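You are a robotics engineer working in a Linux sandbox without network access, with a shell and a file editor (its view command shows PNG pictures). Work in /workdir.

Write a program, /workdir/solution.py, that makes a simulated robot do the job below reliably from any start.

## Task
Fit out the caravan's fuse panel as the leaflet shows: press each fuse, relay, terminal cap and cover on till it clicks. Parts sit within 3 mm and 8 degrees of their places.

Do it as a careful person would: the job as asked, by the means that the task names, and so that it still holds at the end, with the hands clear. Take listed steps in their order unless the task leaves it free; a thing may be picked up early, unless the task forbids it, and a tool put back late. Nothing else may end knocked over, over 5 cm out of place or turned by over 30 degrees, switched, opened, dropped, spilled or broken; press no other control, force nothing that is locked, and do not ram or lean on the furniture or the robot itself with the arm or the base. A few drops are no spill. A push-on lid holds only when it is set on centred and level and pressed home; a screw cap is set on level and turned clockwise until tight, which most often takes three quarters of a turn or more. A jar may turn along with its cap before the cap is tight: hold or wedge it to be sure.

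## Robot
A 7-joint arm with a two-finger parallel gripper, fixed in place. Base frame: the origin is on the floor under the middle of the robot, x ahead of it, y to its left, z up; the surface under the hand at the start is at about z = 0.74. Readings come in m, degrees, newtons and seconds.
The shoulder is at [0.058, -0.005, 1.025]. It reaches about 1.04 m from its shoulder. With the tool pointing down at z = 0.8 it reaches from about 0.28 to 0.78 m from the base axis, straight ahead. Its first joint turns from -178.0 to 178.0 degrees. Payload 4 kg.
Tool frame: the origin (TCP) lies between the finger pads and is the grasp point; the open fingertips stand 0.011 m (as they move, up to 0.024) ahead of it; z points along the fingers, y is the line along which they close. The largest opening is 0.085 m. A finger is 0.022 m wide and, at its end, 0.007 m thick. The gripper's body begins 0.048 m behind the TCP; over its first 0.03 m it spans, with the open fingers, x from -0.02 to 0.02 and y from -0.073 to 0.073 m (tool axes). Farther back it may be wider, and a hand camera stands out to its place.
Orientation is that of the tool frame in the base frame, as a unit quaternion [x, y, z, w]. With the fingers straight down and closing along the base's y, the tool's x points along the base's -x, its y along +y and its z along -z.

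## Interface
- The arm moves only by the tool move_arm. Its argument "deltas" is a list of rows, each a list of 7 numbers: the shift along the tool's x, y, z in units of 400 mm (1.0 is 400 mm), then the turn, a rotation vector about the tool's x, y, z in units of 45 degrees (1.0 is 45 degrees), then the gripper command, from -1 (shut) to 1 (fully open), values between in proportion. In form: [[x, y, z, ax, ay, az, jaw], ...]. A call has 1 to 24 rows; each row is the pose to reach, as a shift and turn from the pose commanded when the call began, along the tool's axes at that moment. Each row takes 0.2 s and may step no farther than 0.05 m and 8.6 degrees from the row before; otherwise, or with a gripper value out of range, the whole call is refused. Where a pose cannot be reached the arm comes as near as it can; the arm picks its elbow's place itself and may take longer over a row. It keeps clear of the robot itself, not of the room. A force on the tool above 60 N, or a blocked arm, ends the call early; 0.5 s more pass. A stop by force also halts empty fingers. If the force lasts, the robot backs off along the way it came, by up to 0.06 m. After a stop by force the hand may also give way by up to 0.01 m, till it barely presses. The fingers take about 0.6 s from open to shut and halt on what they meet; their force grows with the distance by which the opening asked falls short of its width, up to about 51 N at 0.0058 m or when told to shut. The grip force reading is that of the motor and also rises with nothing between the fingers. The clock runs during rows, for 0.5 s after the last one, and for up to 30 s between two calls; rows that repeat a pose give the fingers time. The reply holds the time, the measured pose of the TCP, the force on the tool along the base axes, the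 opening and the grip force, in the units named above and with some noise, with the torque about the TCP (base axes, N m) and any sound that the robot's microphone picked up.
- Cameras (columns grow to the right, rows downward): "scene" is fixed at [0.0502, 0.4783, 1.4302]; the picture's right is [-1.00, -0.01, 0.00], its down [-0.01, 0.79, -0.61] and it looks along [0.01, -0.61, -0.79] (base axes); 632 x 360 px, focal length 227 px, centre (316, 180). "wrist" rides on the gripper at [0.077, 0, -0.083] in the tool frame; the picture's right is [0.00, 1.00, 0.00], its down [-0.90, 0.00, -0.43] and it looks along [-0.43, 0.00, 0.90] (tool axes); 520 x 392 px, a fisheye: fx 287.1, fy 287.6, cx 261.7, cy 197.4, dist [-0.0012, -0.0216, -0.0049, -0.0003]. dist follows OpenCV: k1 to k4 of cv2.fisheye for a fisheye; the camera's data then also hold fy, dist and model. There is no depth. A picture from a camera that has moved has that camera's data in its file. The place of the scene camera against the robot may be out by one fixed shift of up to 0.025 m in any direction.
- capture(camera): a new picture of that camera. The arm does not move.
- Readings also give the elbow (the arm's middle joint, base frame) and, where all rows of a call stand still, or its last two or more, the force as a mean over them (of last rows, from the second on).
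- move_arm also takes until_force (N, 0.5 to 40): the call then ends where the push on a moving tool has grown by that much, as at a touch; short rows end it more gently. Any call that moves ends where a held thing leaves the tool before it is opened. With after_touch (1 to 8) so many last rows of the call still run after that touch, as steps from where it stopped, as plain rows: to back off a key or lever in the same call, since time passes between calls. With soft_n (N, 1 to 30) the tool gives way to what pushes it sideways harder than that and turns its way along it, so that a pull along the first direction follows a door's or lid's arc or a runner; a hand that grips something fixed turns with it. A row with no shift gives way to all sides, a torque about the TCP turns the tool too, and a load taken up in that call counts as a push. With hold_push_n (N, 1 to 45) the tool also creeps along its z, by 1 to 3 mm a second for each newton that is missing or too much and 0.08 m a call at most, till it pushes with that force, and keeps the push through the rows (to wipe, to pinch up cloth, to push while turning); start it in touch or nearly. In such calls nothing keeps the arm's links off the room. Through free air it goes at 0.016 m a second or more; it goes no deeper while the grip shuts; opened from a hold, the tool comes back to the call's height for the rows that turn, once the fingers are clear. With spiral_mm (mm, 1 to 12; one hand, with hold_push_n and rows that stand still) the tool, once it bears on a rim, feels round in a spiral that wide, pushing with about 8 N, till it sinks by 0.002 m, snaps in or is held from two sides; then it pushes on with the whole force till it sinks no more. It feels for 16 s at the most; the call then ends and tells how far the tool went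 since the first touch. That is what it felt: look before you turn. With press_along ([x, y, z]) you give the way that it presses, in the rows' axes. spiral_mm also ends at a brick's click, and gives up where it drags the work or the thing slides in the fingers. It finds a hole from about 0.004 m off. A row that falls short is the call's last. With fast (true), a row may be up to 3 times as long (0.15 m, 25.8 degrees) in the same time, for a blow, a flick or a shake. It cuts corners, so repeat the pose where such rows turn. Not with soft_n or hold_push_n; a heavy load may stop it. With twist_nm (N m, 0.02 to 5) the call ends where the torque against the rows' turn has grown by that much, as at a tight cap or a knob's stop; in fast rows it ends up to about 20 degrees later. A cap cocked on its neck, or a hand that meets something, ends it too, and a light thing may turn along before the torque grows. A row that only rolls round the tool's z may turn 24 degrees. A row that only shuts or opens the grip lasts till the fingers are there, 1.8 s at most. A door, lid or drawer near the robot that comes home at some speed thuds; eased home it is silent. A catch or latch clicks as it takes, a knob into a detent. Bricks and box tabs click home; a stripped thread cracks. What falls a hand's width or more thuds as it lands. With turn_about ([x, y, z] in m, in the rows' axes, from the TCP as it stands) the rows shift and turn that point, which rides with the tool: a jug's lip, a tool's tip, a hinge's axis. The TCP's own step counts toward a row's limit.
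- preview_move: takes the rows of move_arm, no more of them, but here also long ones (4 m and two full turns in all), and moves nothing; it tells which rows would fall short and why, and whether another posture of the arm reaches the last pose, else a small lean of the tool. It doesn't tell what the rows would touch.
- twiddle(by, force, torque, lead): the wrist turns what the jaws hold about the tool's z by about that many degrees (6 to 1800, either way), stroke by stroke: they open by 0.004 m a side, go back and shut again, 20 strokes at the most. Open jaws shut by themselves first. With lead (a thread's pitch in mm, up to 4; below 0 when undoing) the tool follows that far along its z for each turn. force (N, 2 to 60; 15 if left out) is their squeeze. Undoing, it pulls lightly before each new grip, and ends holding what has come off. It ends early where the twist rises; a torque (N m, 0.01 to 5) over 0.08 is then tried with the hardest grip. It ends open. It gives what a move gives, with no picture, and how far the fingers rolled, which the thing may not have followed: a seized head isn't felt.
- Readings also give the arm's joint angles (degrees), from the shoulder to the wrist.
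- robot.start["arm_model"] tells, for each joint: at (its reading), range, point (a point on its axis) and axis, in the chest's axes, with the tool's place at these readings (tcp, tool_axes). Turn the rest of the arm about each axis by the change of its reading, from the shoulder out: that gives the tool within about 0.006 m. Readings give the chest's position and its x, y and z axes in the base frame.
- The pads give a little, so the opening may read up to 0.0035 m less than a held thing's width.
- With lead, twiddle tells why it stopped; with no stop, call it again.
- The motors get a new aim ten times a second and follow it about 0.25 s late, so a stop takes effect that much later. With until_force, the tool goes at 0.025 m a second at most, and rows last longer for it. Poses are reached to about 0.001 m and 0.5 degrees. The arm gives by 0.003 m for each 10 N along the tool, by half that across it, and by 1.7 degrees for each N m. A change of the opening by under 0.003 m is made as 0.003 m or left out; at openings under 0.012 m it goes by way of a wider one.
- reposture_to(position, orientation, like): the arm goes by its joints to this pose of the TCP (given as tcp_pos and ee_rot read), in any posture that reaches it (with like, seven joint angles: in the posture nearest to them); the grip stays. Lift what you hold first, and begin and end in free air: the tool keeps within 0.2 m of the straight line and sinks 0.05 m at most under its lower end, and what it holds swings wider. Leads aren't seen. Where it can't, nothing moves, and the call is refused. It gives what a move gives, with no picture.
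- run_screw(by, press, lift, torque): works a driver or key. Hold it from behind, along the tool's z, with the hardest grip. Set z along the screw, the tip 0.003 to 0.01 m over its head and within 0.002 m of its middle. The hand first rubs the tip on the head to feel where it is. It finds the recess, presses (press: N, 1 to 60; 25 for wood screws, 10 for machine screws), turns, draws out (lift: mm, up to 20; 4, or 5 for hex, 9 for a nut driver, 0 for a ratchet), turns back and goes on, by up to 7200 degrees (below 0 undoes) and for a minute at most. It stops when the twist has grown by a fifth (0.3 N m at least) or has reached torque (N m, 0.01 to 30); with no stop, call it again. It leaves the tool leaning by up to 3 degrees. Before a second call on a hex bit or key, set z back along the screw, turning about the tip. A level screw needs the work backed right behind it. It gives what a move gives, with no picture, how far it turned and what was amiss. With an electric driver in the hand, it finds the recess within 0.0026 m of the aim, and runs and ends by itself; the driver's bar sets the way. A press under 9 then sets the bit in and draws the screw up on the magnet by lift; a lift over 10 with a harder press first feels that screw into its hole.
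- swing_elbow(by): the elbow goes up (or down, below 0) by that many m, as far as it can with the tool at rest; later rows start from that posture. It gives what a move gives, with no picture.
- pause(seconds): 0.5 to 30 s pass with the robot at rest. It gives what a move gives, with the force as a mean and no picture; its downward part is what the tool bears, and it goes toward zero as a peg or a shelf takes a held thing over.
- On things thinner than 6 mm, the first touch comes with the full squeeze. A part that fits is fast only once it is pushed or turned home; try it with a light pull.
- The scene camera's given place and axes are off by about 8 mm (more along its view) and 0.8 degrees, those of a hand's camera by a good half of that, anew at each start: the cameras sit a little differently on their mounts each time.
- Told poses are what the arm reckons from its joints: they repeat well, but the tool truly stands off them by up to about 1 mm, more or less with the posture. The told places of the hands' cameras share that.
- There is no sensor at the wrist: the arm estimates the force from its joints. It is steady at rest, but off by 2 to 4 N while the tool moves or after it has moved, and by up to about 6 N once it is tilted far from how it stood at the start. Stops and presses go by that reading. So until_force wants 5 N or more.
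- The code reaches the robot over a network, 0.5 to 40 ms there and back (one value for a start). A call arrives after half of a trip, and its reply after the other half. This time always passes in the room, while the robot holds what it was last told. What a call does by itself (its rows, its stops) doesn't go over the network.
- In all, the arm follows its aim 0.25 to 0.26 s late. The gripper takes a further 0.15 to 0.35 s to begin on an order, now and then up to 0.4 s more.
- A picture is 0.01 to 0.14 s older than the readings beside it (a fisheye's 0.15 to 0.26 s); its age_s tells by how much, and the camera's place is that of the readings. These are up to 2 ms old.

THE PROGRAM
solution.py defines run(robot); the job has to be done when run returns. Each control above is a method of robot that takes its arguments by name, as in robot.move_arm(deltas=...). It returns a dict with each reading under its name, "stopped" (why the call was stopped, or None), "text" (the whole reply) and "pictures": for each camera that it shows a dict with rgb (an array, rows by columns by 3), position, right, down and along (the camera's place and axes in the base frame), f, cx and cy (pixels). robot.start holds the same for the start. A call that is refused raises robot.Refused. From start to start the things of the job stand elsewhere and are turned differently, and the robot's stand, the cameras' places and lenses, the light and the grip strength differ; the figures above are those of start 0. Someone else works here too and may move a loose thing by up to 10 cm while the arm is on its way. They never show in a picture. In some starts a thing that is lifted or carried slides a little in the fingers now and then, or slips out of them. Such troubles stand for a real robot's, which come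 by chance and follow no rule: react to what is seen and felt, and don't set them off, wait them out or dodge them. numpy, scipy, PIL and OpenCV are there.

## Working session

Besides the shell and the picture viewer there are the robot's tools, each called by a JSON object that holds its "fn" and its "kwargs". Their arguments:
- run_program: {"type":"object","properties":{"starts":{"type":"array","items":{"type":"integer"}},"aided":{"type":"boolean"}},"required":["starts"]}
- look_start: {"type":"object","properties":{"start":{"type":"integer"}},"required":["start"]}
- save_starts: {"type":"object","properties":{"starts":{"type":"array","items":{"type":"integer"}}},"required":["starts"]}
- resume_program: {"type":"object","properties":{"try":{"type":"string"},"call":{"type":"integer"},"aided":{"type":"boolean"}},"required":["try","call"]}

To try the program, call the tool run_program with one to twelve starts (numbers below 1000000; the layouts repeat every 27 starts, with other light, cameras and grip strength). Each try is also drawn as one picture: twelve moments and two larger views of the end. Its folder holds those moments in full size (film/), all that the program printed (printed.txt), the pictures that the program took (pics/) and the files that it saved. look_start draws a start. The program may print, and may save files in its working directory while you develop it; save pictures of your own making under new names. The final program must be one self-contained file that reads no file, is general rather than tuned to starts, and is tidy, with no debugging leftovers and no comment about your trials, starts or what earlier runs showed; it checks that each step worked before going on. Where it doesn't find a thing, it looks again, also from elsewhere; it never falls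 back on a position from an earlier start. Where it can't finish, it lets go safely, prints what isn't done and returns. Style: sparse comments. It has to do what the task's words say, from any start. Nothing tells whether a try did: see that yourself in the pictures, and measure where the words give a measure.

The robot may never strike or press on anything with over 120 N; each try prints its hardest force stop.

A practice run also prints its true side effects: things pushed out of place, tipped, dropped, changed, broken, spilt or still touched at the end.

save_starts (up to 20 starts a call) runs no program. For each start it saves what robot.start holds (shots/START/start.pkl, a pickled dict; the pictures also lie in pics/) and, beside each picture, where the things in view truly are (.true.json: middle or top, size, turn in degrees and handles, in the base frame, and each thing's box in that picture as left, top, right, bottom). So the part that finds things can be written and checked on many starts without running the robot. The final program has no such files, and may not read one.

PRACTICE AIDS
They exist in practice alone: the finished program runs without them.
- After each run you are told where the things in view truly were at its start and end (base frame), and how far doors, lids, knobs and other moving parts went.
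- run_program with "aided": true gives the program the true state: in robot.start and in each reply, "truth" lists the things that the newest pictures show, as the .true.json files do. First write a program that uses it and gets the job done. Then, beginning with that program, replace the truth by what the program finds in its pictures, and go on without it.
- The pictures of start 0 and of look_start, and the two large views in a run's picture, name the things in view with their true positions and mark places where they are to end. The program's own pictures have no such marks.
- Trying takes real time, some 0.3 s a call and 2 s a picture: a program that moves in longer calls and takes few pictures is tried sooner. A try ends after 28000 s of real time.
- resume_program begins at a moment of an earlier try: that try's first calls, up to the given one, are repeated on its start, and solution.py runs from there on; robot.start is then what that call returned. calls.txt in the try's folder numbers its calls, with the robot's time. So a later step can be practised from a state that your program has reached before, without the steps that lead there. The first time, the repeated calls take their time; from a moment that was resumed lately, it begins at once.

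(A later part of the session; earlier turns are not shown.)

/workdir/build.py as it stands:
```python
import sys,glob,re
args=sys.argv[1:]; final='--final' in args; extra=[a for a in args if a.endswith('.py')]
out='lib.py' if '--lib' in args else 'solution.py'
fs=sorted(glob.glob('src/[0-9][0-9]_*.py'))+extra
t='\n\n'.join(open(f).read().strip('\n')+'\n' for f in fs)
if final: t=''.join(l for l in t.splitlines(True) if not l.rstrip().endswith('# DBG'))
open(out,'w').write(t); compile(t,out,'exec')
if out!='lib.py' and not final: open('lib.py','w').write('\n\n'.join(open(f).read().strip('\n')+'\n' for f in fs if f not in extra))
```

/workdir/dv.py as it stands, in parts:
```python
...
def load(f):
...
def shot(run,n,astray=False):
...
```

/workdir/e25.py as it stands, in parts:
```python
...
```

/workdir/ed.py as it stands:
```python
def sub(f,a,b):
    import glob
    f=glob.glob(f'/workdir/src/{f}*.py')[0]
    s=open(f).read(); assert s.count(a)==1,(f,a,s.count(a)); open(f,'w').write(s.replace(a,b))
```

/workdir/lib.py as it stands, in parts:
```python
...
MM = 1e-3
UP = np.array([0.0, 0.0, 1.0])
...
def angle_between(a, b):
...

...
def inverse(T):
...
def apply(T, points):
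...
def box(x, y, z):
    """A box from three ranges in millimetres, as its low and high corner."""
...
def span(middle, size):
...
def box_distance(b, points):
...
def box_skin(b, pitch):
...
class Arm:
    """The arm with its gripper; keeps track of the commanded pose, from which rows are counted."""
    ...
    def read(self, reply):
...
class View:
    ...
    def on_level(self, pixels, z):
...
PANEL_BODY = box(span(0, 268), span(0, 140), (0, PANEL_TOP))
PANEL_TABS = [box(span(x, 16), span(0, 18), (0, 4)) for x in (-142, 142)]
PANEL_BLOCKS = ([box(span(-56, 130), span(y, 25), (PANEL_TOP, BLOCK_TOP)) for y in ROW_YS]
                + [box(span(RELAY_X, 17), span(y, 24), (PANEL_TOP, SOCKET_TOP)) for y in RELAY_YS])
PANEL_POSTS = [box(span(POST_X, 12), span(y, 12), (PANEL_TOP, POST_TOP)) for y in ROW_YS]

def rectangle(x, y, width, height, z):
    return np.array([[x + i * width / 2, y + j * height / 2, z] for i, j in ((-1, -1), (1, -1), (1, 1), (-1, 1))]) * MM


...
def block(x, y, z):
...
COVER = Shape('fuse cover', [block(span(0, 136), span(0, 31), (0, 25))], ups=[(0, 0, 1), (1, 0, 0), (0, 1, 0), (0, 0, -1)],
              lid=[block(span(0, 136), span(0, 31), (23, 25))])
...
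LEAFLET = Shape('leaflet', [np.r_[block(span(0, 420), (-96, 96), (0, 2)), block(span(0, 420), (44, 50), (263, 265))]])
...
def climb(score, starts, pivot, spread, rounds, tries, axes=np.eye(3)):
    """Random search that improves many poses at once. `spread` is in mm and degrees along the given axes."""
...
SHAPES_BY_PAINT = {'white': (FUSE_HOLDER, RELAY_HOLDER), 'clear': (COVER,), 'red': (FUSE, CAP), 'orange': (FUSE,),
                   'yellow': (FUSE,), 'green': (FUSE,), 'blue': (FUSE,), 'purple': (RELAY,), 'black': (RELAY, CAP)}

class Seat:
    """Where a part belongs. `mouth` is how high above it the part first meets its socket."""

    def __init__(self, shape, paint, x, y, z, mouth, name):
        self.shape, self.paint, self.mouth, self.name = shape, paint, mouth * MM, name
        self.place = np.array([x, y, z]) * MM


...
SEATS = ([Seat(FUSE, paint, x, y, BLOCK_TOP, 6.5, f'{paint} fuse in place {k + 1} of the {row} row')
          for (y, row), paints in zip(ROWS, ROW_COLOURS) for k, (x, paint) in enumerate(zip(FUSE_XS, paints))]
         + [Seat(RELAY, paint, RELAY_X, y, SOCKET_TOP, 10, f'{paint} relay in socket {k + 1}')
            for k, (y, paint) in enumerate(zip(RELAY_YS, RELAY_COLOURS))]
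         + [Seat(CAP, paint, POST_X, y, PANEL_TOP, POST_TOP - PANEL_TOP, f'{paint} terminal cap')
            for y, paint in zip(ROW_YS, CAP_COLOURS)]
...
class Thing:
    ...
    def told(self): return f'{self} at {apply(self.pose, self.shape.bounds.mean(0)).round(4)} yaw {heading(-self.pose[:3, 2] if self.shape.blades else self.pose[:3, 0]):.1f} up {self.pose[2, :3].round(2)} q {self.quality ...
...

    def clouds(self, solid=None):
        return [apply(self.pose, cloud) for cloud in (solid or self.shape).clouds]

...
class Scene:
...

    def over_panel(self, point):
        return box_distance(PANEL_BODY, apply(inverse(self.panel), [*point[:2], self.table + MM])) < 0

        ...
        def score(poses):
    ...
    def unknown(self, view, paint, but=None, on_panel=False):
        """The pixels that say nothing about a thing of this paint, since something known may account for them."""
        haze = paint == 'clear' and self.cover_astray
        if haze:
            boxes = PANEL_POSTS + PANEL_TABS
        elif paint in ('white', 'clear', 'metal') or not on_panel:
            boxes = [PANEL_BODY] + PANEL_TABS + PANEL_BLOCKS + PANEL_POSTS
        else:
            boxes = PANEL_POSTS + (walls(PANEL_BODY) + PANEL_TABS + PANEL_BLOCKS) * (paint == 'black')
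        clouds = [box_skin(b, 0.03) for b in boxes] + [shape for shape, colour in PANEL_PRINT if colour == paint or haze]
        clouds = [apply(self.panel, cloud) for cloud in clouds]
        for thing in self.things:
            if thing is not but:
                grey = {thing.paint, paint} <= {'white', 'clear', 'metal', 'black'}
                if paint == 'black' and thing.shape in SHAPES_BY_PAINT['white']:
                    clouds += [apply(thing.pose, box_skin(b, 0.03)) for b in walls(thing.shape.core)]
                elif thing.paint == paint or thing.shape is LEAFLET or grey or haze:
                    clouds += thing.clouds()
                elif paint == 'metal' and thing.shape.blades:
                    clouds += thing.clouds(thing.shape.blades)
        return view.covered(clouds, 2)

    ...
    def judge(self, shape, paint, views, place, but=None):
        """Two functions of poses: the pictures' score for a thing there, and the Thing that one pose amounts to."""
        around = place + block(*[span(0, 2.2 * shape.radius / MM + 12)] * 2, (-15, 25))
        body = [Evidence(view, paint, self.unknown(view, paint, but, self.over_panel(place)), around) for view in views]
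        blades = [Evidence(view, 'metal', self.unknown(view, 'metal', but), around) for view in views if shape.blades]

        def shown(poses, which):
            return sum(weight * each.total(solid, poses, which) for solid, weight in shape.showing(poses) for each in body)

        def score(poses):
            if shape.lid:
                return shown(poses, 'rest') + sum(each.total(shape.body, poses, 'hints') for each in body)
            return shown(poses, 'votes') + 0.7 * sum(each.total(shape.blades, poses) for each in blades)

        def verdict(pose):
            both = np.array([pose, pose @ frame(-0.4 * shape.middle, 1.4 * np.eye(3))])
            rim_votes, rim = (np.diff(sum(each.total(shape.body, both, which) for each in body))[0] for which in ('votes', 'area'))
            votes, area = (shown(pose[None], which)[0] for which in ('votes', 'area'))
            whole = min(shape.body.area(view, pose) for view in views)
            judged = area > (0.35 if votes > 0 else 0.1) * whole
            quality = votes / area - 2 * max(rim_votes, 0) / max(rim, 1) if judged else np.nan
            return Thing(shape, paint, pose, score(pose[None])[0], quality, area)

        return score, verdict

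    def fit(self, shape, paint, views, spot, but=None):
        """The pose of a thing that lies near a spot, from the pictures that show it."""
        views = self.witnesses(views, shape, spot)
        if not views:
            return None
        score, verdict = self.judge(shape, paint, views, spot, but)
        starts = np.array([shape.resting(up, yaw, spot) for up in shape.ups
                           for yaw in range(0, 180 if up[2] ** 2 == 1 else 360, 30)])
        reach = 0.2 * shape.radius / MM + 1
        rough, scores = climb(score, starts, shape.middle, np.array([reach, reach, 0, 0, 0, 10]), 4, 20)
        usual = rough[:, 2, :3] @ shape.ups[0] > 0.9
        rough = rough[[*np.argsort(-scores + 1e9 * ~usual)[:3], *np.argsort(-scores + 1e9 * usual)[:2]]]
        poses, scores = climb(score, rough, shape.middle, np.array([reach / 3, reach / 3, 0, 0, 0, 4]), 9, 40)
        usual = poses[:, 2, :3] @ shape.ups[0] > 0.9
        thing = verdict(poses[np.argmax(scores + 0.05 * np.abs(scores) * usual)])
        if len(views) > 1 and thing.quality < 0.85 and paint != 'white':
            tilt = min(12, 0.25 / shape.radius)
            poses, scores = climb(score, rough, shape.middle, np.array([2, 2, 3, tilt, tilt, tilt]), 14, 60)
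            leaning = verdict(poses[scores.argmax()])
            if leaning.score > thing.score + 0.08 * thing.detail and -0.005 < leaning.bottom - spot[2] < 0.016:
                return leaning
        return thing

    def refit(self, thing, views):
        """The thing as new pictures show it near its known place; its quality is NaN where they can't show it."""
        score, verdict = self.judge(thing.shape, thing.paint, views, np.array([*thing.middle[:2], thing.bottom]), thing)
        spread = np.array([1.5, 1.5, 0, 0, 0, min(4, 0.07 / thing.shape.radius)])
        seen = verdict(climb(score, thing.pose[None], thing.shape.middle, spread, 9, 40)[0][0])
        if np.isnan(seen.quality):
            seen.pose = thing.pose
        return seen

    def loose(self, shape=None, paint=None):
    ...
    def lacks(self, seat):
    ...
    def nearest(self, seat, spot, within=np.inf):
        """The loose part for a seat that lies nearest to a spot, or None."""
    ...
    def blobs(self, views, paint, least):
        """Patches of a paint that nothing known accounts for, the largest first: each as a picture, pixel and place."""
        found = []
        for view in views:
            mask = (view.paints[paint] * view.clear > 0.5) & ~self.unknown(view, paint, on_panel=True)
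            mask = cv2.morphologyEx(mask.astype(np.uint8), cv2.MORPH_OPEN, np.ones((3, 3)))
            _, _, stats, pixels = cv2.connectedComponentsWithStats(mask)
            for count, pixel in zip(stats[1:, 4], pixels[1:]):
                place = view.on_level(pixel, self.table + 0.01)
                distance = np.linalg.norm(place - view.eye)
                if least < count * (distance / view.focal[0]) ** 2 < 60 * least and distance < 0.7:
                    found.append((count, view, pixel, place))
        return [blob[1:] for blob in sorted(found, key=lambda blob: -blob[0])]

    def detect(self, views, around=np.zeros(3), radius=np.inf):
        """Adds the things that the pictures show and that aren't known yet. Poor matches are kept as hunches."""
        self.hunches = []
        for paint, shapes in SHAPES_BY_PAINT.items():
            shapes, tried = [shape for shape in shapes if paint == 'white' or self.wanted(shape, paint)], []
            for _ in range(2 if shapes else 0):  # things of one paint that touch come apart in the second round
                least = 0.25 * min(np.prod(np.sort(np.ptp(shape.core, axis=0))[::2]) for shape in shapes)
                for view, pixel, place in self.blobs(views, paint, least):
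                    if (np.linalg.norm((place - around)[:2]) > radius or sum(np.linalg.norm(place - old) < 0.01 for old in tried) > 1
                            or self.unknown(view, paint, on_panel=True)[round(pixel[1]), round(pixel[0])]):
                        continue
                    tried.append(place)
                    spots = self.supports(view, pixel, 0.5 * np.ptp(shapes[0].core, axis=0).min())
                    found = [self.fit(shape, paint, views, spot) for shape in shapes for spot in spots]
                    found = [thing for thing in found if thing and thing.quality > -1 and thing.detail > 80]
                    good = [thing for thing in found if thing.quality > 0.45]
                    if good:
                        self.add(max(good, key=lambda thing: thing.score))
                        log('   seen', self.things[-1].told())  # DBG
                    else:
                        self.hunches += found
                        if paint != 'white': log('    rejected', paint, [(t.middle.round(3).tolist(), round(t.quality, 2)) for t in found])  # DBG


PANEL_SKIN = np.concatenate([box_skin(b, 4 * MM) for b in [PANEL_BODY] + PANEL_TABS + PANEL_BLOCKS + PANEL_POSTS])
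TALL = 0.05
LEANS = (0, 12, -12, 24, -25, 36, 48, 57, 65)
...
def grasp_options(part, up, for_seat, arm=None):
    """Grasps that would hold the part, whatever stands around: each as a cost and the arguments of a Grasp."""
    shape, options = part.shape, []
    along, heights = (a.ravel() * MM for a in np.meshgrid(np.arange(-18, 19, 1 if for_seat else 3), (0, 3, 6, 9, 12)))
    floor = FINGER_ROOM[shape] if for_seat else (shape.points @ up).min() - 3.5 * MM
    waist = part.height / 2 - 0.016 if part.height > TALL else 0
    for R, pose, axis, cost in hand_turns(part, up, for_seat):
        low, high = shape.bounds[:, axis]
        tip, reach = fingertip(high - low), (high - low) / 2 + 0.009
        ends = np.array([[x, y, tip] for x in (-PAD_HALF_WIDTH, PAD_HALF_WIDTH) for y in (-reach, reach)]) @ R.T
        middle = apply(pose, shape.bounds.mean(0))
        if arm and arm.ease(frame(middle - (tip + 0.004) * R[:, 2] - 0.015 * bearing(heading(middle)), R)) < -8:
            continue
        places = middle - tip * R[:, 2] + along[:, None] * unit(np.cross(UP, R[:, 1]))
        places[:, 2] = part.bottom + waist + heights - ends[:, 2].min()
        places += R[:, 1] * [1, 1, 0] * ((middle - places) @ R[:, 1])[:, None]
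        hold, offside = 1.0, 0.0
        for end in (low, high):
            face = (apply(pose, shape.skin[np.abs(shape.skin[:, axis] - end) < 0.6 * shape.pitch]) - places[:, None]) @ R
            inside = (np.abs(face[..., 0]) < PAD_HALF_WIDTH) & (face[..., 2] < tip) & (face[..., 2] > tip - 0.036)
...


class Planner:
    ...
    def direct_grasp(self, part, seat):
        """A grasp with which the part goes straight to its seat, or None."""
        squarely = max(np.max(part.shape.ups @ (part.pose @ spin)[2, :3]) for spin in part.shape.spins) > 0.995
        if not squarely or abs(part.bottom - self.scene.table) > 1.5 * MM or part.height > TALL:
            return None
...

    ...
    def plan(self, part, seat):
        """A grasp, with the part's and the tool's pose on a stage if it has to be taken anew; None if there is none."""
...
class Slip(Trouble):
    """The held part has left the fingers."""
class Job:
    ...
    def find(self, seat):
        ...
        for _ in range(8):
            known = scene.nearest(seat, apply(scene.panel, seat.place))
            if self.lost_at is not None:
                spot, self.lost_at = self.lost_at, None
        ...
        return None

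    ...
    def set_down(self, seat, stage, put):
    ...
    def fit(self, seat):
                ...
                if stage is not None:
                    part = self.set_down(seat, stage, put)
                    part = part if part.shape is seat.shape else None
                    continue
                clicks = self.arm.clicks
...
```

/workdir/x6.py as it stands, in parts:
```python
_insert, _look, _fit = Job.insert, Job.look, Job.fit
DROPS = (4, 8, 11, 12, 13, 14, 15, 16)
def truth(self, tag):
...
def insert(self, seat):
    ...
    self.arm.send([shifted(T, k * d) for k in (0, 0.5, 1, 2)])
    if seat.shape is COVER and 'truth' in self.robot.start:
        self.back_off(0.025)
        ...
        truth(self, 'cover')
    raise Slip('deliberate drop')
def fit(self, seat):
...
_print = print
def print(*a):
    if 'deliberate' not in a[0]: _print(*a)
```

View /workdir/v/a.png

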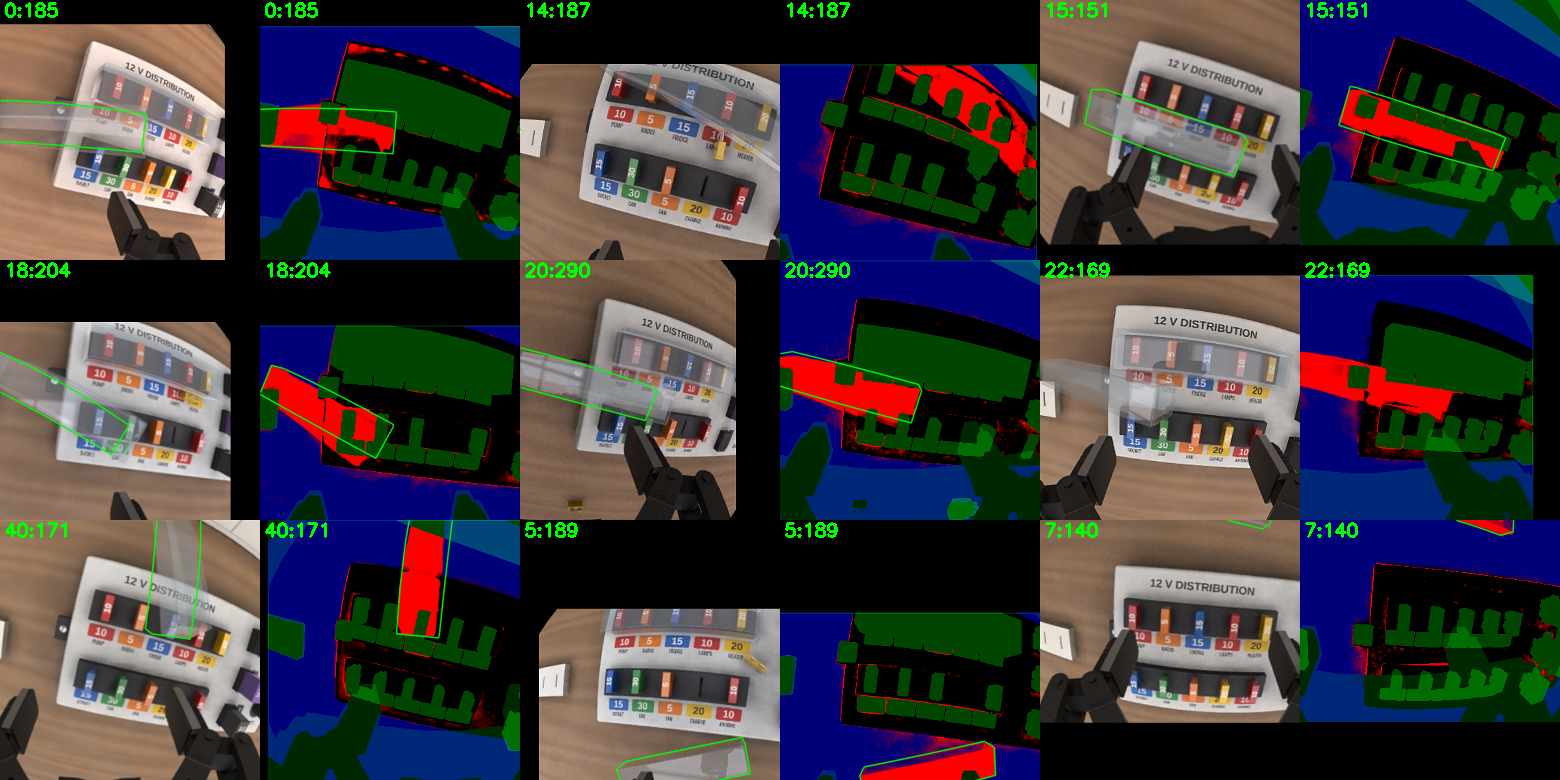

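```bash
cd /workdir && python3 - <<'E'
from ed import sub
sub('60','''PANEL_SKIN = np.concatenate([box_skin(b, 4 * MM) for b in [PANEL_BODY] + PANEL_TABS + PANEL_BLOCKS + PANEL_POSTS])
''','')
sub('30','''

def rectangle(''','''PANEL_BOXES = [PANEL_BODY] + PANEL_TABS + PANEL_BLOCKS + PANEL_POSTS
PANEL_SKIN = np.concatenate([box_skin(b, 4 * MM) for b in PANEL_BOXES])


def rectangle(''')
sub('50','''            boxes = [PANEL_BODY] + PANEL_TABS + PANEL_BLOCKS + PANEL_POSTS
''','''            boxes = PANEL_BOXES
''')
sub('50','''    def over_panel(self, point):
        return box_distance(PANEL_BODY, apply(inverse(self.panel), [*point[:2], self.table + MM])) < 0''',
'''    def over_panel(self, point, margin=0.0):
        return box_distance(PANEL_BODY, apply(inverse(self.panel), [*point[:2], self.table + MM])) < margin''')
sub('50','''        around = place + block(*[span(0, 2.2 * shape.radius / MM + 12)] * 2, (-15, 25))''',
'''        around = place + block(*[span(0, (3.2 if shape.lid else 2.2) * shape.radius / MM + 12)] * 2, (-15, 25))''')
sub('50','''        reach = 0.2 * shape.radius / MM + 1
''','''        if shape is COVER and self.cover_astray and self.over_panel(spot, 0.05):
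            return verdict(self.rest_on_panel(score, starts))
        reach = 0.2 * shape.radius / MM + 1
''')
sub('50','''    def refit(self, thing, views):''','''    def rest_on_panel(self, score, starts):
        """The best pose for a cover that lies on the panel or leans on it, let down on what is known to stand there."""
        def cells(points):
            return np.clip((points - self.panel[:3, 3])[..., :2] / 0.005 + 80, 0, 160).round().astype(int).T

        points = np.concatenate([apply(self.panel, PANEL_SKIN)] + [apply(thing.pose, thing.shape.skin)
                                                                   for thing in self.things if thing.shape is not LEAFLET])
        ground = np.full((161, 161), self.table)
        np.maximum.at(ground, tuple(cells(points)), points[:, 2])

        def rested(poses):
            skin = 0.9 * (COVER.skin[::3] - COVER.middle) + COVER.middle
            skin = skin @ poses[:, :3, :3].transpose(0, 2, 1) + poses[:, None, :3, 3]
            poses[:, 2, 3] += (ground[tuple(cells(skin))].T - skin[..., 2]).max(1) + 1.3 * MM
            return poses

        def likelihood(poses):
            heights = rested(poses)[:, 2, :3] @ COVER.middle + poses[:, 2, 3] - self.table
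            return score(poses) * np.exp(-GRAV * heights)

        poses, scores = climb(likelihood, starts, COVER.middle, np.array([20, 20, 0, 10, 10, 10]), 6, 30)
        poses, scores = climb(likelihood, poses[np.argsort(-scores)[:6]], COVER.middle, np.array([6, 6, 0, 8, 8, 4]), 16, 60)
        return poses[scores.argmax()]

    def refit(self, thing, views):''')
sub('50','''            _, _, stats, pixels = cv2.connectedComponentsWithStats(mask)
            for count, pixel in zip(stats[1:, 4], pixels[1:]):
                place = view.on_level(pixel, self.table + 0.01)
                distance = np.linalg.norm(place - view.eye)
                if least < count * (distance / view.focal[0]) ** 2 < 60 * least and distance < 0.7:
                    found.append((count, view, pixel, place))''','''            n, labels, stats, middles = cv2.connectedComponentsWithStats(mask)
            for k in range(1, n):
                place = view.on_level(middles[k], self.table + 0.01)
                distance = np.linalg.norm(place - view.eye)
                if least < stats[k, 4] * (distance / view.focal[0]) ** 2 < 60 * least and distance < 0.7:
                    pixels = np.argwhere(labels == k)[:, ::-1]
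                    found.append((stats[k, 4], view, pixels[np.linalg.norm(pixels - middles[k], axis=1).argmin()], place))''')
sub('50','''[round(pixel[1]), round(pixel[0])]''','''[pixel[1], pixel[0]]''')
sub('50','''class Seat:''','''GRAV = 4
class Seat:''')
E
python3 build.py --lib; python3 e25.py | cut -c1-160
```

```text
0 185
   seen clear fuse cover at [0.5375 0.1435 0.7836] yaw 102.6 up [-0.27  0.47  0.84] q 0.73 n 16314
    0.8 s
14 187
   seen clear fuse cover at [0.5791 0.0972 0.8034] yaw 73.1 up [-0.01  1.   -0.07] q 0.79 n 24878
    0.8 s
15 151
   seen clear fuse cover at [0.6004 0.1849 0.7837] yaw -91.0 up [-0.    1.   -0.01] q 0.92 n 17286
    0.4 s
18 204
   seen clear fuse cover at [0.534  0.0934 0.7836] yaw 69.3 up [-0.45 -0.08  0.89] q 0.86 n 16229
    0.4 s
20 290
   seen clear fuse cover at [0.5496 0.0941 0.7814] yaw -90.4 up [ 0.36  0.93 -0.01] q 0.92 n 18753
    0.4 s
22 169
   seen clear fuse cover at [0.5529 0.0938 0.7812] yaw -94.4 up [ 0.39  0.92 -0.02] q 0.90 n 17180
    0.4 s
40 171
   seen clear fuse cover at [0.6413 0.1167 0.7818] yaw -168.5 up [0.39 0.92 0.02] q 0.91 n 13436
    0.4 s
5 189
   seen clear fuse cover at [ 0.4121 -0.2771  0.7526] yaw 63.8 up [ 0. -0.  1.] q 0.96 n 14840
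    0.4 s
7 140
   seen clear fuse cover at [0.6918 0.0181 0.7525] yaw -96.6 up [ 0.  0. -1.] q 0.50 n 15126
    0.2 s
```

View /workdir/v/a.png

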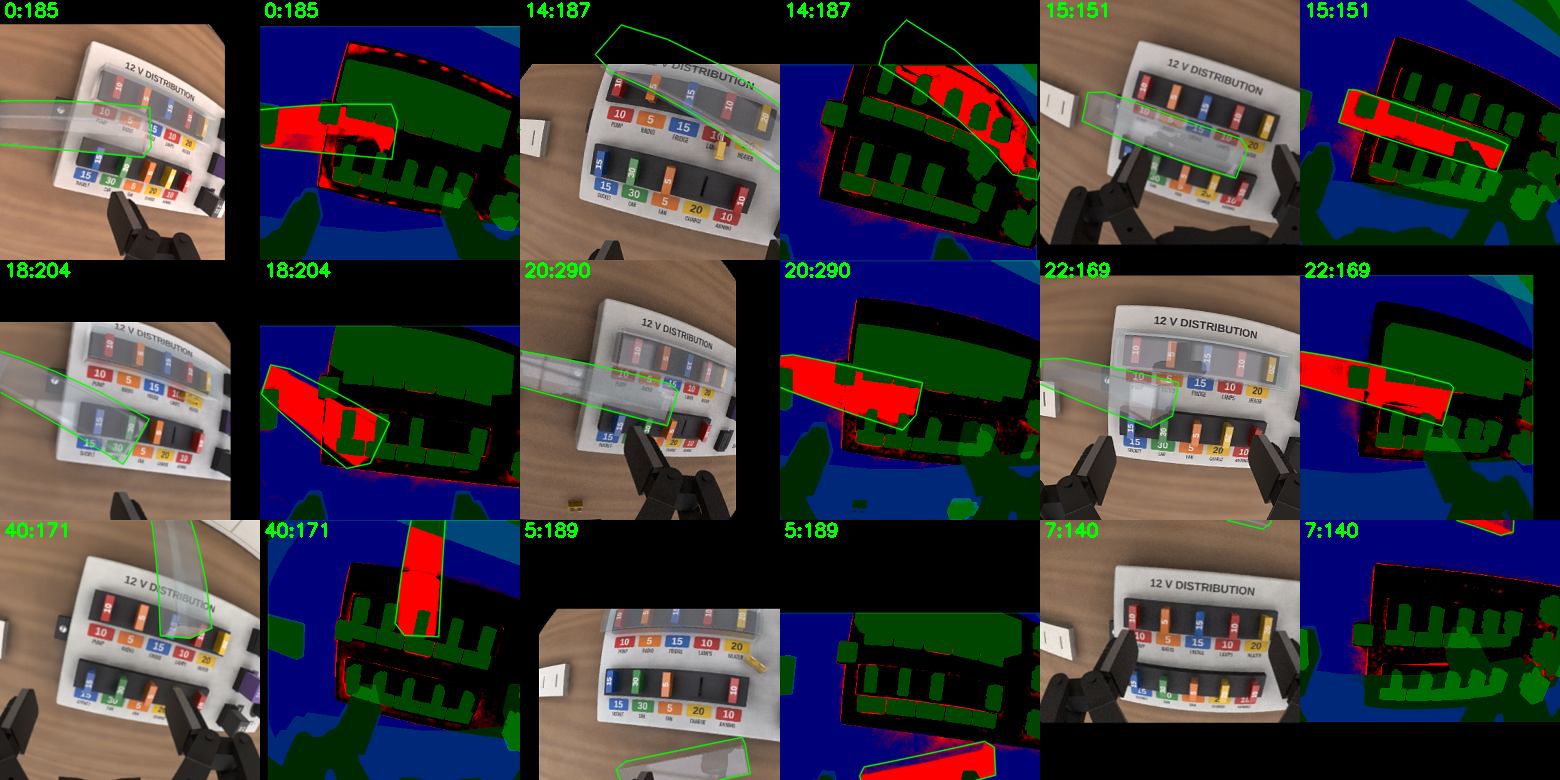

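```bash
cd /workdir && python3 - <<'E'
from ed import sub
sub('50','''GRAV = 4
''','')
sub('50','''np.exp(-GRAV * heights)''','''np.exp(-heights / 0.25)''')
sub('50','''            skin = 0.9 * (COVER.skin[::3] - COVER.middle) + COVER.middle
            skin = skin @ poses[:, :3, :3].transpose(0, 2, 1) + poses[:, None, :3, 3]
''','''            skin = shell @ poses[:, :3, :3].transpose(0, 2, 1) + poses[:, None, :3, 3]
''')
sub('50','''        np.maximum.at(ground, tuple(cells(points)), points[:, 2])
''','''        np.maximum.at(ground, tuple(cells(points)), points[:, 2])
        shell = COVER.skin[box_distance(box(span(0, 130), span(0, 26), (-1, 20)), COVER.skin) > 0][::2]
        shell = 0.9 * shell + 0.1 * COVER.middle
''')
sub('70','''            known = scene.nearest(seat, apply(scene.panel, seat.place))
''','''            scene.cover_astray |= seat.shape is COVER and scene.lacks(seat)
            known = scene.nearest(seat, apply(scene.panel, seat.place))
''')
sub('60','''    along, heights = (a.ravel() * MM for a in np.meshgrid(np.arange(-18, 19, 1 if for_seat else 3), (0, 3, 6, 9, 12)))''',
'''    along, heights = np.arange(-18, 19, 1 if for_seat else 3), np.arange(0, 22 if shape.lid else 13, 3)
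    along, heights = (a.ravel() * MM for a in np.meshgrid(along, heights))''')
E
python3 build.py --lib; head -20 t7.py; cat > e26.py <<'E'
from dv import *
import lib
class R: start=pickle.load(open(sorted(glob.glob('shots/*/start.pkl'))[0],'rb'))
lib.log=lambda *a:None
arm=Arm(R)
CASES=[('0',185),('14',187),('15',151),('18',204),('20',290),('22',169),('40',171)]
for s,n in CASES:
  for off in (0,2,4):
    VS=[shot(f'025_start{s}',n+off+k,True) for k in (0,1)]; S=VS[0][1]; V=[v for v,_ in VS]; S.things=[t for t in S.things if t.fitted or t.paint!='clear']
    lib.SHAPES_BY_PAINT={'clear':(COVER,),'white':SHAPES_BY_PAINT['white']}; S.detect(V,S.panel[:3,3],0.25)
    for t in S.loose(COVER)[:2]:
        t0=time.time(); p=Planner(arm,S).plan(t,SEATS[-1])
        print(s,off,t.told()[20:],'|',p and (p[0].shape.name,p[0].axis,round(p[0].cost,1),p[0].tool[:3,3].round(3),round(angle_between(p[0].tool[:3,2],-UP)),p[1] is not None and p[1][2,:3].round(1)),round(time.time()-t0,1))
E
python3 e26.py | sed 's/np.float64//g;s/array//g' | tr -s ' '
```

```text
# random placements of a fallen part; does the plan chain end at the seat?
from t5h import *
kind=sys.argv[1]; N=int(sys.argv[2]); rnd=np.random.default_rng(int(sys.argv[3]) if len(sys.argv)>3 else 0)
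idx={'fuse':range(10),'relay':range(10,13),'cap':range(13,15),'cover':range(15,17)}[kind]
runs=sorted(glob.glob('runs/023_start*')); arm=Arm(R); bad=0; lens=[]
for i in range(N):
    run=runs[rnd.integers(len(runs))][5:]; v,S=shot(run,17); k=int(rnd.choice(idx)); seat=SEATS[k]
    for s in SEATS[:k]:
        l=S.loose(s.shape,s.paint)
        if l: S.things.remove(l[0])
        S.things.append(Thing(s.shape,s.paint,S.panel@frame(s.place))); S.things[-1].fitted=True
    l=S.loose(seat.shape,seat.paint)
    if not l: continue
    c=l[0]; start=c.middle; goal=apply(S.panel,seat.place); room=Room(S,c)
    for _ in range(200):
        f=rnd.uniform(0,1); p=start*(1-f)+goal*f+0.05*rnd.normal(size=3); p[2]=S.table+(PANEL_TOP*MM if S.over_panel(p) else 0)
        up=seat.shape.ups[rnd.integers(len(seat.shape.ups))]; c.pose=seat.shape.resting(up,rnd.uniform(0,360),p)
        rm=Room(S,c,p[2])
        if rm.distance(c.shape,c.pose)>0.5*MM and S.inside(p)>0.02: break
    P=Planner(arm,S); pose0=c.pose
0 0 [0.5375 0.1427 0.7841] yaw 101.7 up [-0.2 0.44 0.88] q 0.73 n 17378 | ('fuse cover', 1, (2.1), ([0.549, 0.144, 0.809]), 26, ([0., 0., 1.])) 0.8
0 2 [0.5378 0.1463 0.7835] yaw -75.8 up [ 0.36 -0.32 -0.88] q 0.72 n 3702 | ('fuse cover', 1, (2.9), ([0.534, 0.134, 0.809]), 31, ([1., 0., 0.])) 1.3
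0 4 [0.5377 0.1442 0.7841] yaw 102.0 up [-0.28 0.55 0.79] q 0.66 n 25881 | ('fuse cover', 1, (3.3), ([0.545, 0.149, 0.803]), 23, ([0., 0., 1.])) 1.1
14 0 [0.5791 0.097 0.8034] yaw 73.1 up [-0. 1. -0.08] q 0.78 n 24920 | ('fuse cover', 2, (4.9), ([0.578, 0.09 , 0.818]), 25, ([1., 0., 0.])) 0.5
14 2 [0.58 0.0939 0.7994] yaw 74.8 up [ 0.02 -0.11 0.99] q 0.78 n 15631 | ('fuse cover', 1, (0.9), ([0.578, 0.095, 0.819]), 7, ([0., 0., 1.])) 0.5
14 4 [0.5689 0.075 0.8004] yaw 85.0 up [0. 0.03 1. ] q 0.67 n 17446 | ('fuse cover', 1, (2.7), ([0.572, 0.098, 0.823]), 36, ([0., 0., 1.])) 3.7
15 0 [0.6004 0.1849 0.7837] yaw -91.0 up [-0. 1. -0.02] q 0.92 n 17281 | ('fuse cover', 2, (7.3), ([0.6 , 0.198, 0.813]), 25, ([1., 0., 0.])) 6.2
15 2 [0.5997 0.1854 0.7836] yaw -91.5 up [ 0. 1. -0.01] q 0.92 n 8200 | ('fuse cover', 2, (7.1), ([0.6 , 0.198, 0.813]), 25, ([1., 0., 0.])) 6.1
15 4 [0.5998 0.1849 0.7836] yaw -91.1 up [ 0. 1. -0.] q 0.90 n 29158 | ('fuse cover', 2, (7.4), ([0.6 , 0.198, 0.812]), 25, ([1., 0., 0.])) 4.5
18 0 [0.5327 0.0901 0.7799] yaw 68.7 up [-0.35 -0.1 0.93] q 0.93 n 17642 | ('fuse cover', 1, (1.7), ([0.534, 0.103, 0.804]), 25, ([0., 0., 1.])) 2.8
18 2 [0.5327 0.09 0.7798] yaw 68.5 up [-0.36 -0.11 0.93] q 0.87 n 4078 | ('fuse cover', 1, (1.9), ([0.534, 0.103, 0.804]), 25, ([0., 0., 1.])) 3.6
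18 4 [0.5328 0.0904 0.7801] yaw 69.0 up [-0.36 -0.09 0.93] q 0.91 n 25664 | ('fuse cover', 1, (1.9), ([0.535, 0.103, 0.804]), 24, ([0., 0., 1.])) 4.2
20 0 [0.5495 0.0941 0.7814] yaw -90.5 up [ 0.36 0.93 -0. ] q 0.92 n 18794 | ('fuse cover', 2, (4.5), ([0.55 , 0.092, 0.8 ]), 12, ([1., 0., 0.])) 1.3
20 2 [0.5498 0.095 0.7812] yaw -90.2 up [ 0.39 0.92 -0.02] q 0.85 n 4554 | ('fuse cover', 2, (4.4), ([0.549, 0.09 , 0.803]), 12, ([1., 0., 0.])) 1.6
20 4 [0.5492 0.0934 0.7813] yaw -90.3 up [ 0.37 0.93 -0. ] q 0.90 n 29175 | ('fuse cover', 2, (4.5), ([0.549, 0.091, 0.8 ]), 12, ([1., 0., 0.])) 1.3
22 0 [0.5528 0.0942 0.7813] yaw -94.4 up [ 0.38 0.92 -0.02] q 0.89 n 17338 | ('fuse cover', 2, (4.6), ([0.552, 0.092, 0.8 ]), 12, ([1., 0., 0.])) 2.2
22 2 [0.5529 0.0944 0.7812] yaw 85.5 up [-0.4 0.92 0.02] q 0.84 n 4949 | ('fuse cover', 2, (4.6), ([0.552, 0.092, 0.8 ]), 12, ([1., 0., 0.])) 2.2
22 4 [0.5528 0.0944 0.7812] yaw -94.4 up [ 0.39 0.92 -0.02] q 0.91 n 27137 | ('fuse cover', 2, (4.6), ([0.552, 0.092, 0.8 ]), 12, ([1., 0., 0.])) 2.3
40 0 [0.6416 0.1167 0.7816] yaw 11.2 up [-0.4 0.92 -0.03] q 0.91 n 13312 | ('fuse cover', 2, (3.4), ([0.642, 0.116, 0.793]), 2, ([0., 1., 0.])) 0.4
40 2 [0.6441 0.1183 0.7801] yaw 11.2 up [-0.4 0.91 -0.11] q 0.88 n 6324 | ('fuse cover', 2, (3.6), ([0.644, 0.117, 0.793]), 6, ([0., 1., 0.])) 0.4
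40 4 [0.641 0.1167 0.7813] yaw -167.8 up [0.4 0.92 0.02] q 0.92 n 16557 | ('fuse cover', 2, (3.4), ([0.641, 0.116, 0.796]), 1, ([0., 1., 0.])) 0.5
```

```bash
cd /workdir && python3 - <<'E'
from ed import sub
sub('60','''        squarely = max(np.max(part.shape.ups @ (part.pose @ spin)[2, :3]) for spin in part.shape.spins) > 0.995
        if not squarely or abs(part.bottom - self.scene.table) > 1.5 * MM or part.height > TALL:''','''        if not part.lies_square(self.scene.table) or part.height > TALL:''')
sub('50','''    def clouds(self, solid=None):''','''    def lies_square(self, table):
        level = max(np.max(self.shape.ups @ (self.pose @ spin)[2, :3]) for spin in self.shape.spins)
        return level > 0.995 and abs(self.bottom - table) < 1.5 * MM

    def clouds(self, solid=None):''')
sub('70','''                    part = self.set_down(seat, stage, put)
                    part = part if part.shape is seat.shape else None
''','''                    staged = self.set_down(seat, stage, put)
                    part = staged if staged.shape is seat.shape and part.lies_square(self.scene.table) else None
''')
E
python3 build.py --lib; rm -rf src_tmp
for a in "68 4" "72 2" "73 0"; do echo == $a; python3 seg.py 026 $a 7 -all; done; grep -B4 "close on it squarely" runs/026_start{68,72,73}/log.txt | grep " t[0-9]" | cut -c1-150;  python3 seg.py 026 72 16 22 -all
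```

```text
== 68 4
seen yellow fuse at [0.4719 0.2185 0.7426] yaw 129.9 up [1. 0. 0.05] q 0.86 n 1661 p37
refit yellow fuse at [0.4713 0.2194 0.7426] yaw 129.3 up [1. 0. 0.05] q 0.87 n 670 moved [-0.6366 0.8601 0.]
grasp fuse to stage cost 1.5 axis 1 lean 0 roll -78 [0.4732 0.2171 0.7643] 0.0291 True
height at grasp -0.3945
TROUBLE the fingers did not close on it squarely p38 p39
seen yellow fuse at [0.4235 0.145 0.7426] yaw 122.0 up [1. 0. 0.05] q 0.89 n 606 p40 p41
seen yellow fuse at [0.4238 0.1456 0.7426] yaw 122.0 up [1. 0. 0.05] q 0.89 n 1667 p42
...
== 72 2
seen blue fuse at [0.3924 0.1466 0.7426] yaw 25.4 up [1. 0. 0.05] q 0.95 n 1477 p28
refit blue fuse at [0.392 0.1464 0.7426] yaw 25.4 up [1. 0. 0.05] q 0.93 n 610 moved [-0.3567 -0.1506 0.]
grasp fuse to stage cost 2.1 axis 1 lean 0 roll 2 [0.3893 0.1451 0.7643] 0.0291 True
height at grasp -0.3945
TROUBLE the fingers did not close on it squarely p29..p32
seen blue fuse at [0.4788 0.179 0.7426] yaw 23.9 up [1. 0. 0.05] q 0.95 n 582 p33 p34
seen blue fuse at [0.4785 0.1786 0.7426] yaw 22.2 up [1. 0. 0.05] q 0.95 n 1428 p35
...
== 73 0
seen red fuse at [0.4363 0.0378 0.7426] yaw -1.5 up [1. 0. 0.05] q 0.94 n 1610 p18
refit red fuse at [0.4357 0.0381 0.7426] yaw -2.0 up [1. 0. 0.05] q 0.91 n 645 moved [-0.6128 0.3281 0.]
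grasp fuse to stage cost 1.9 axis 1 lean 0 roll -8 [0.4327 0.0382 0.7643] 0.0291 True
height at grasp -0.3945
TROUBLE the fingers did not close on it squarely p19 p20
seen red fuse at [0.3743 0.0031 0.7426] yaw -3.8 up [1. 0. 0.05] q 0.86 n 1237 p21 p22
seen red fuse at [0.3746 0.0035 0.7426] yaw -4.1 up [1. 0. 0.05] q 0.94 n 1649 p23
...
runs/026_start68/log.txt-    t265.9 [0.4737, 0.2168, 0.7641] F[0.5, 0.3, 1.8] w0.0 g38.7 q[30, 43, 4, 102, -5, 35, -74]  
runs/026_start68/log.txt-    t267.2 [0.4736, 0.2168, 0.764] F[0.3, 0.2, 0.8] w0.0289 g0.0 q[30, 43, 4, 102, -5, 35, -74]  
runs/026_start68/log.txt-    t269.1 [0.4731, 0.217, 0.7929] F[-0.4, 0.5, -1.0] w0.0289 g0.0 q[31, 40, 5, 101, -5, 39, -74]  
runs/026_start72/log.txt-    t187.2 [0.3888, 0.1452, 0.7642] F[-0.3, 0.6, 1.9] w0.0 g35.7 q[32, 36, 12, 124, -19, 22, 20]  
runs/026_start72/log.txt-    t188.5 [0.3887, 0.1451, 0.7641] F[-0.9, 0.1, 0.3] w0.0289 g0.1 q[32, 36, 12, 124, -19, 22, 20]  
runs/026_start72/log.txt-    t189.6 [0.3887, 0.1453, 0.7943] F[0.0, -0.3, 0.3] w0.0289 g0.0 q[34, 32, 14, 123, -17, 28, 18]  
runs/026_start73/log.txt-    t67.1 [0.4329, 0.0385, 0.7642] F[0.2, 1.8, 2.2] w0.0 g38.3 q[11, 36, 7, 121, -11, 23, 3]  
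runs/026_start73/log.txt-    t68.5 [0.4329, 0.0385, 0.7641] F[0.2, 1.6, 0.8] w0.0287 g0.0 q[11, 37, 7, 121, -11, 23, 3]  
runs/026_start73/log.txt-    t69.5 [0.4329, 0.0376, 0.7941] F[1.3, 0.6, -1.2] w0.0287 g0.0 q[12, 32, 9, 120, -10, 28, 2]  
seen clear cover at [0.3729 0.3522 0.7525] yaw 80.6 up [0. 0. 1.] q 0.96 n 28952 p104
refit clear cover at [0.3731 0.3521 0.7525] yaw 80.6 up [0. 0. 1.] q 0.98 n 9740 moved [0.1538 -0.1603 0.]
grasp fuse cover direct cost 0.7 axis 1 lean 0 roll 32 [0.3729 0.3522 0.7726] 0.041 False
height at grasp -0.4846 p105
touched -1.6 over the mouth [0.4 0.7 5.6]
TROUBLE its socket was not felt
set down at height 4.8 p106 p107
seen clear cover at [0.4194 0.0049 0.7525] yaw 91.1 up [0. 0. 1.] q 0.95 n 29566 p108
refit clear cover at [0.4195 0.0056 0.7525] yaw 91.2 up [0. 0. 1.] q 0.97 n 9791 moved [0.1298 0.7086 0.]
grasp fuse cover direct cost 0.6 axis 1 lean 0 roll -90 [0.4194 0.0049 0.7726] 0.041 False
height at grasp 0.2154
TROUBLE the part slipped out of the fingers p109 p110
seen clear cover at [0.4153 0.0041 0.7525] yaw 90.8 up [0. 0. 1.] q 0.96 n 29415 p111
refit clear cover at [0.4161 0.0051 0.7525] yaw 90.8 up [0. 0. 1.] q 0.98 n 9647 moved [0.7386 1.0054 0.]
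grasp fuse cover direct cost 0.6 axis 1 lean 0 roll -90 [0.4153 0.0041 0.7726] 0.041 False
height at grasp -0.4846
TROUBLE the part slipped out of the fingers p112 p113
seen clear cover at [0.4386 0.0138 0.7525] yaw -87.7 up [0. 0. -1.] q 0.85 n 12403 p114 p115
seen clear cover at [0.4411 0.014 0.7525] yaw -89.0 up [0. 0. -1.] q 0.86 n 23199 p116
refit clear cover at [0.4418 0.0162 0.7525] yaw -89.9 up [0. 0. -1.] q 0.88 n 7339 moved [0.7074 2.2268 0.]
grasp fuse cover to stage cost 2.5 axis 1 lean 25 roll -91 [0.4419 0.0062 0.772] 0.041 False
height at grasp -0.1237
...
```

```bash
cd /workdir && python3 - <<'E'
s=open('x6.py').read()
s=s.replace("DROPS = (4, 8, 11, 12, 13, 14, 15, 16)","DROPS = (1, 4, 7, 8, 9, 12, 15, 16)")
a=s.index("    if seat.shape is COVER and 'truth'"); b=s.index("    raise Slip('deliberate drop')")
s=s[:a]+s[b:]
s=s.replace("    if 'deliberate' not in a[0]: _print(*a)","    if a[0].startswith(('FAILED', 'Not done')): _print(*a)")
open('x7.py','w').write(s)
E
python3 build.py x7.py
```

```text
(no output)
```

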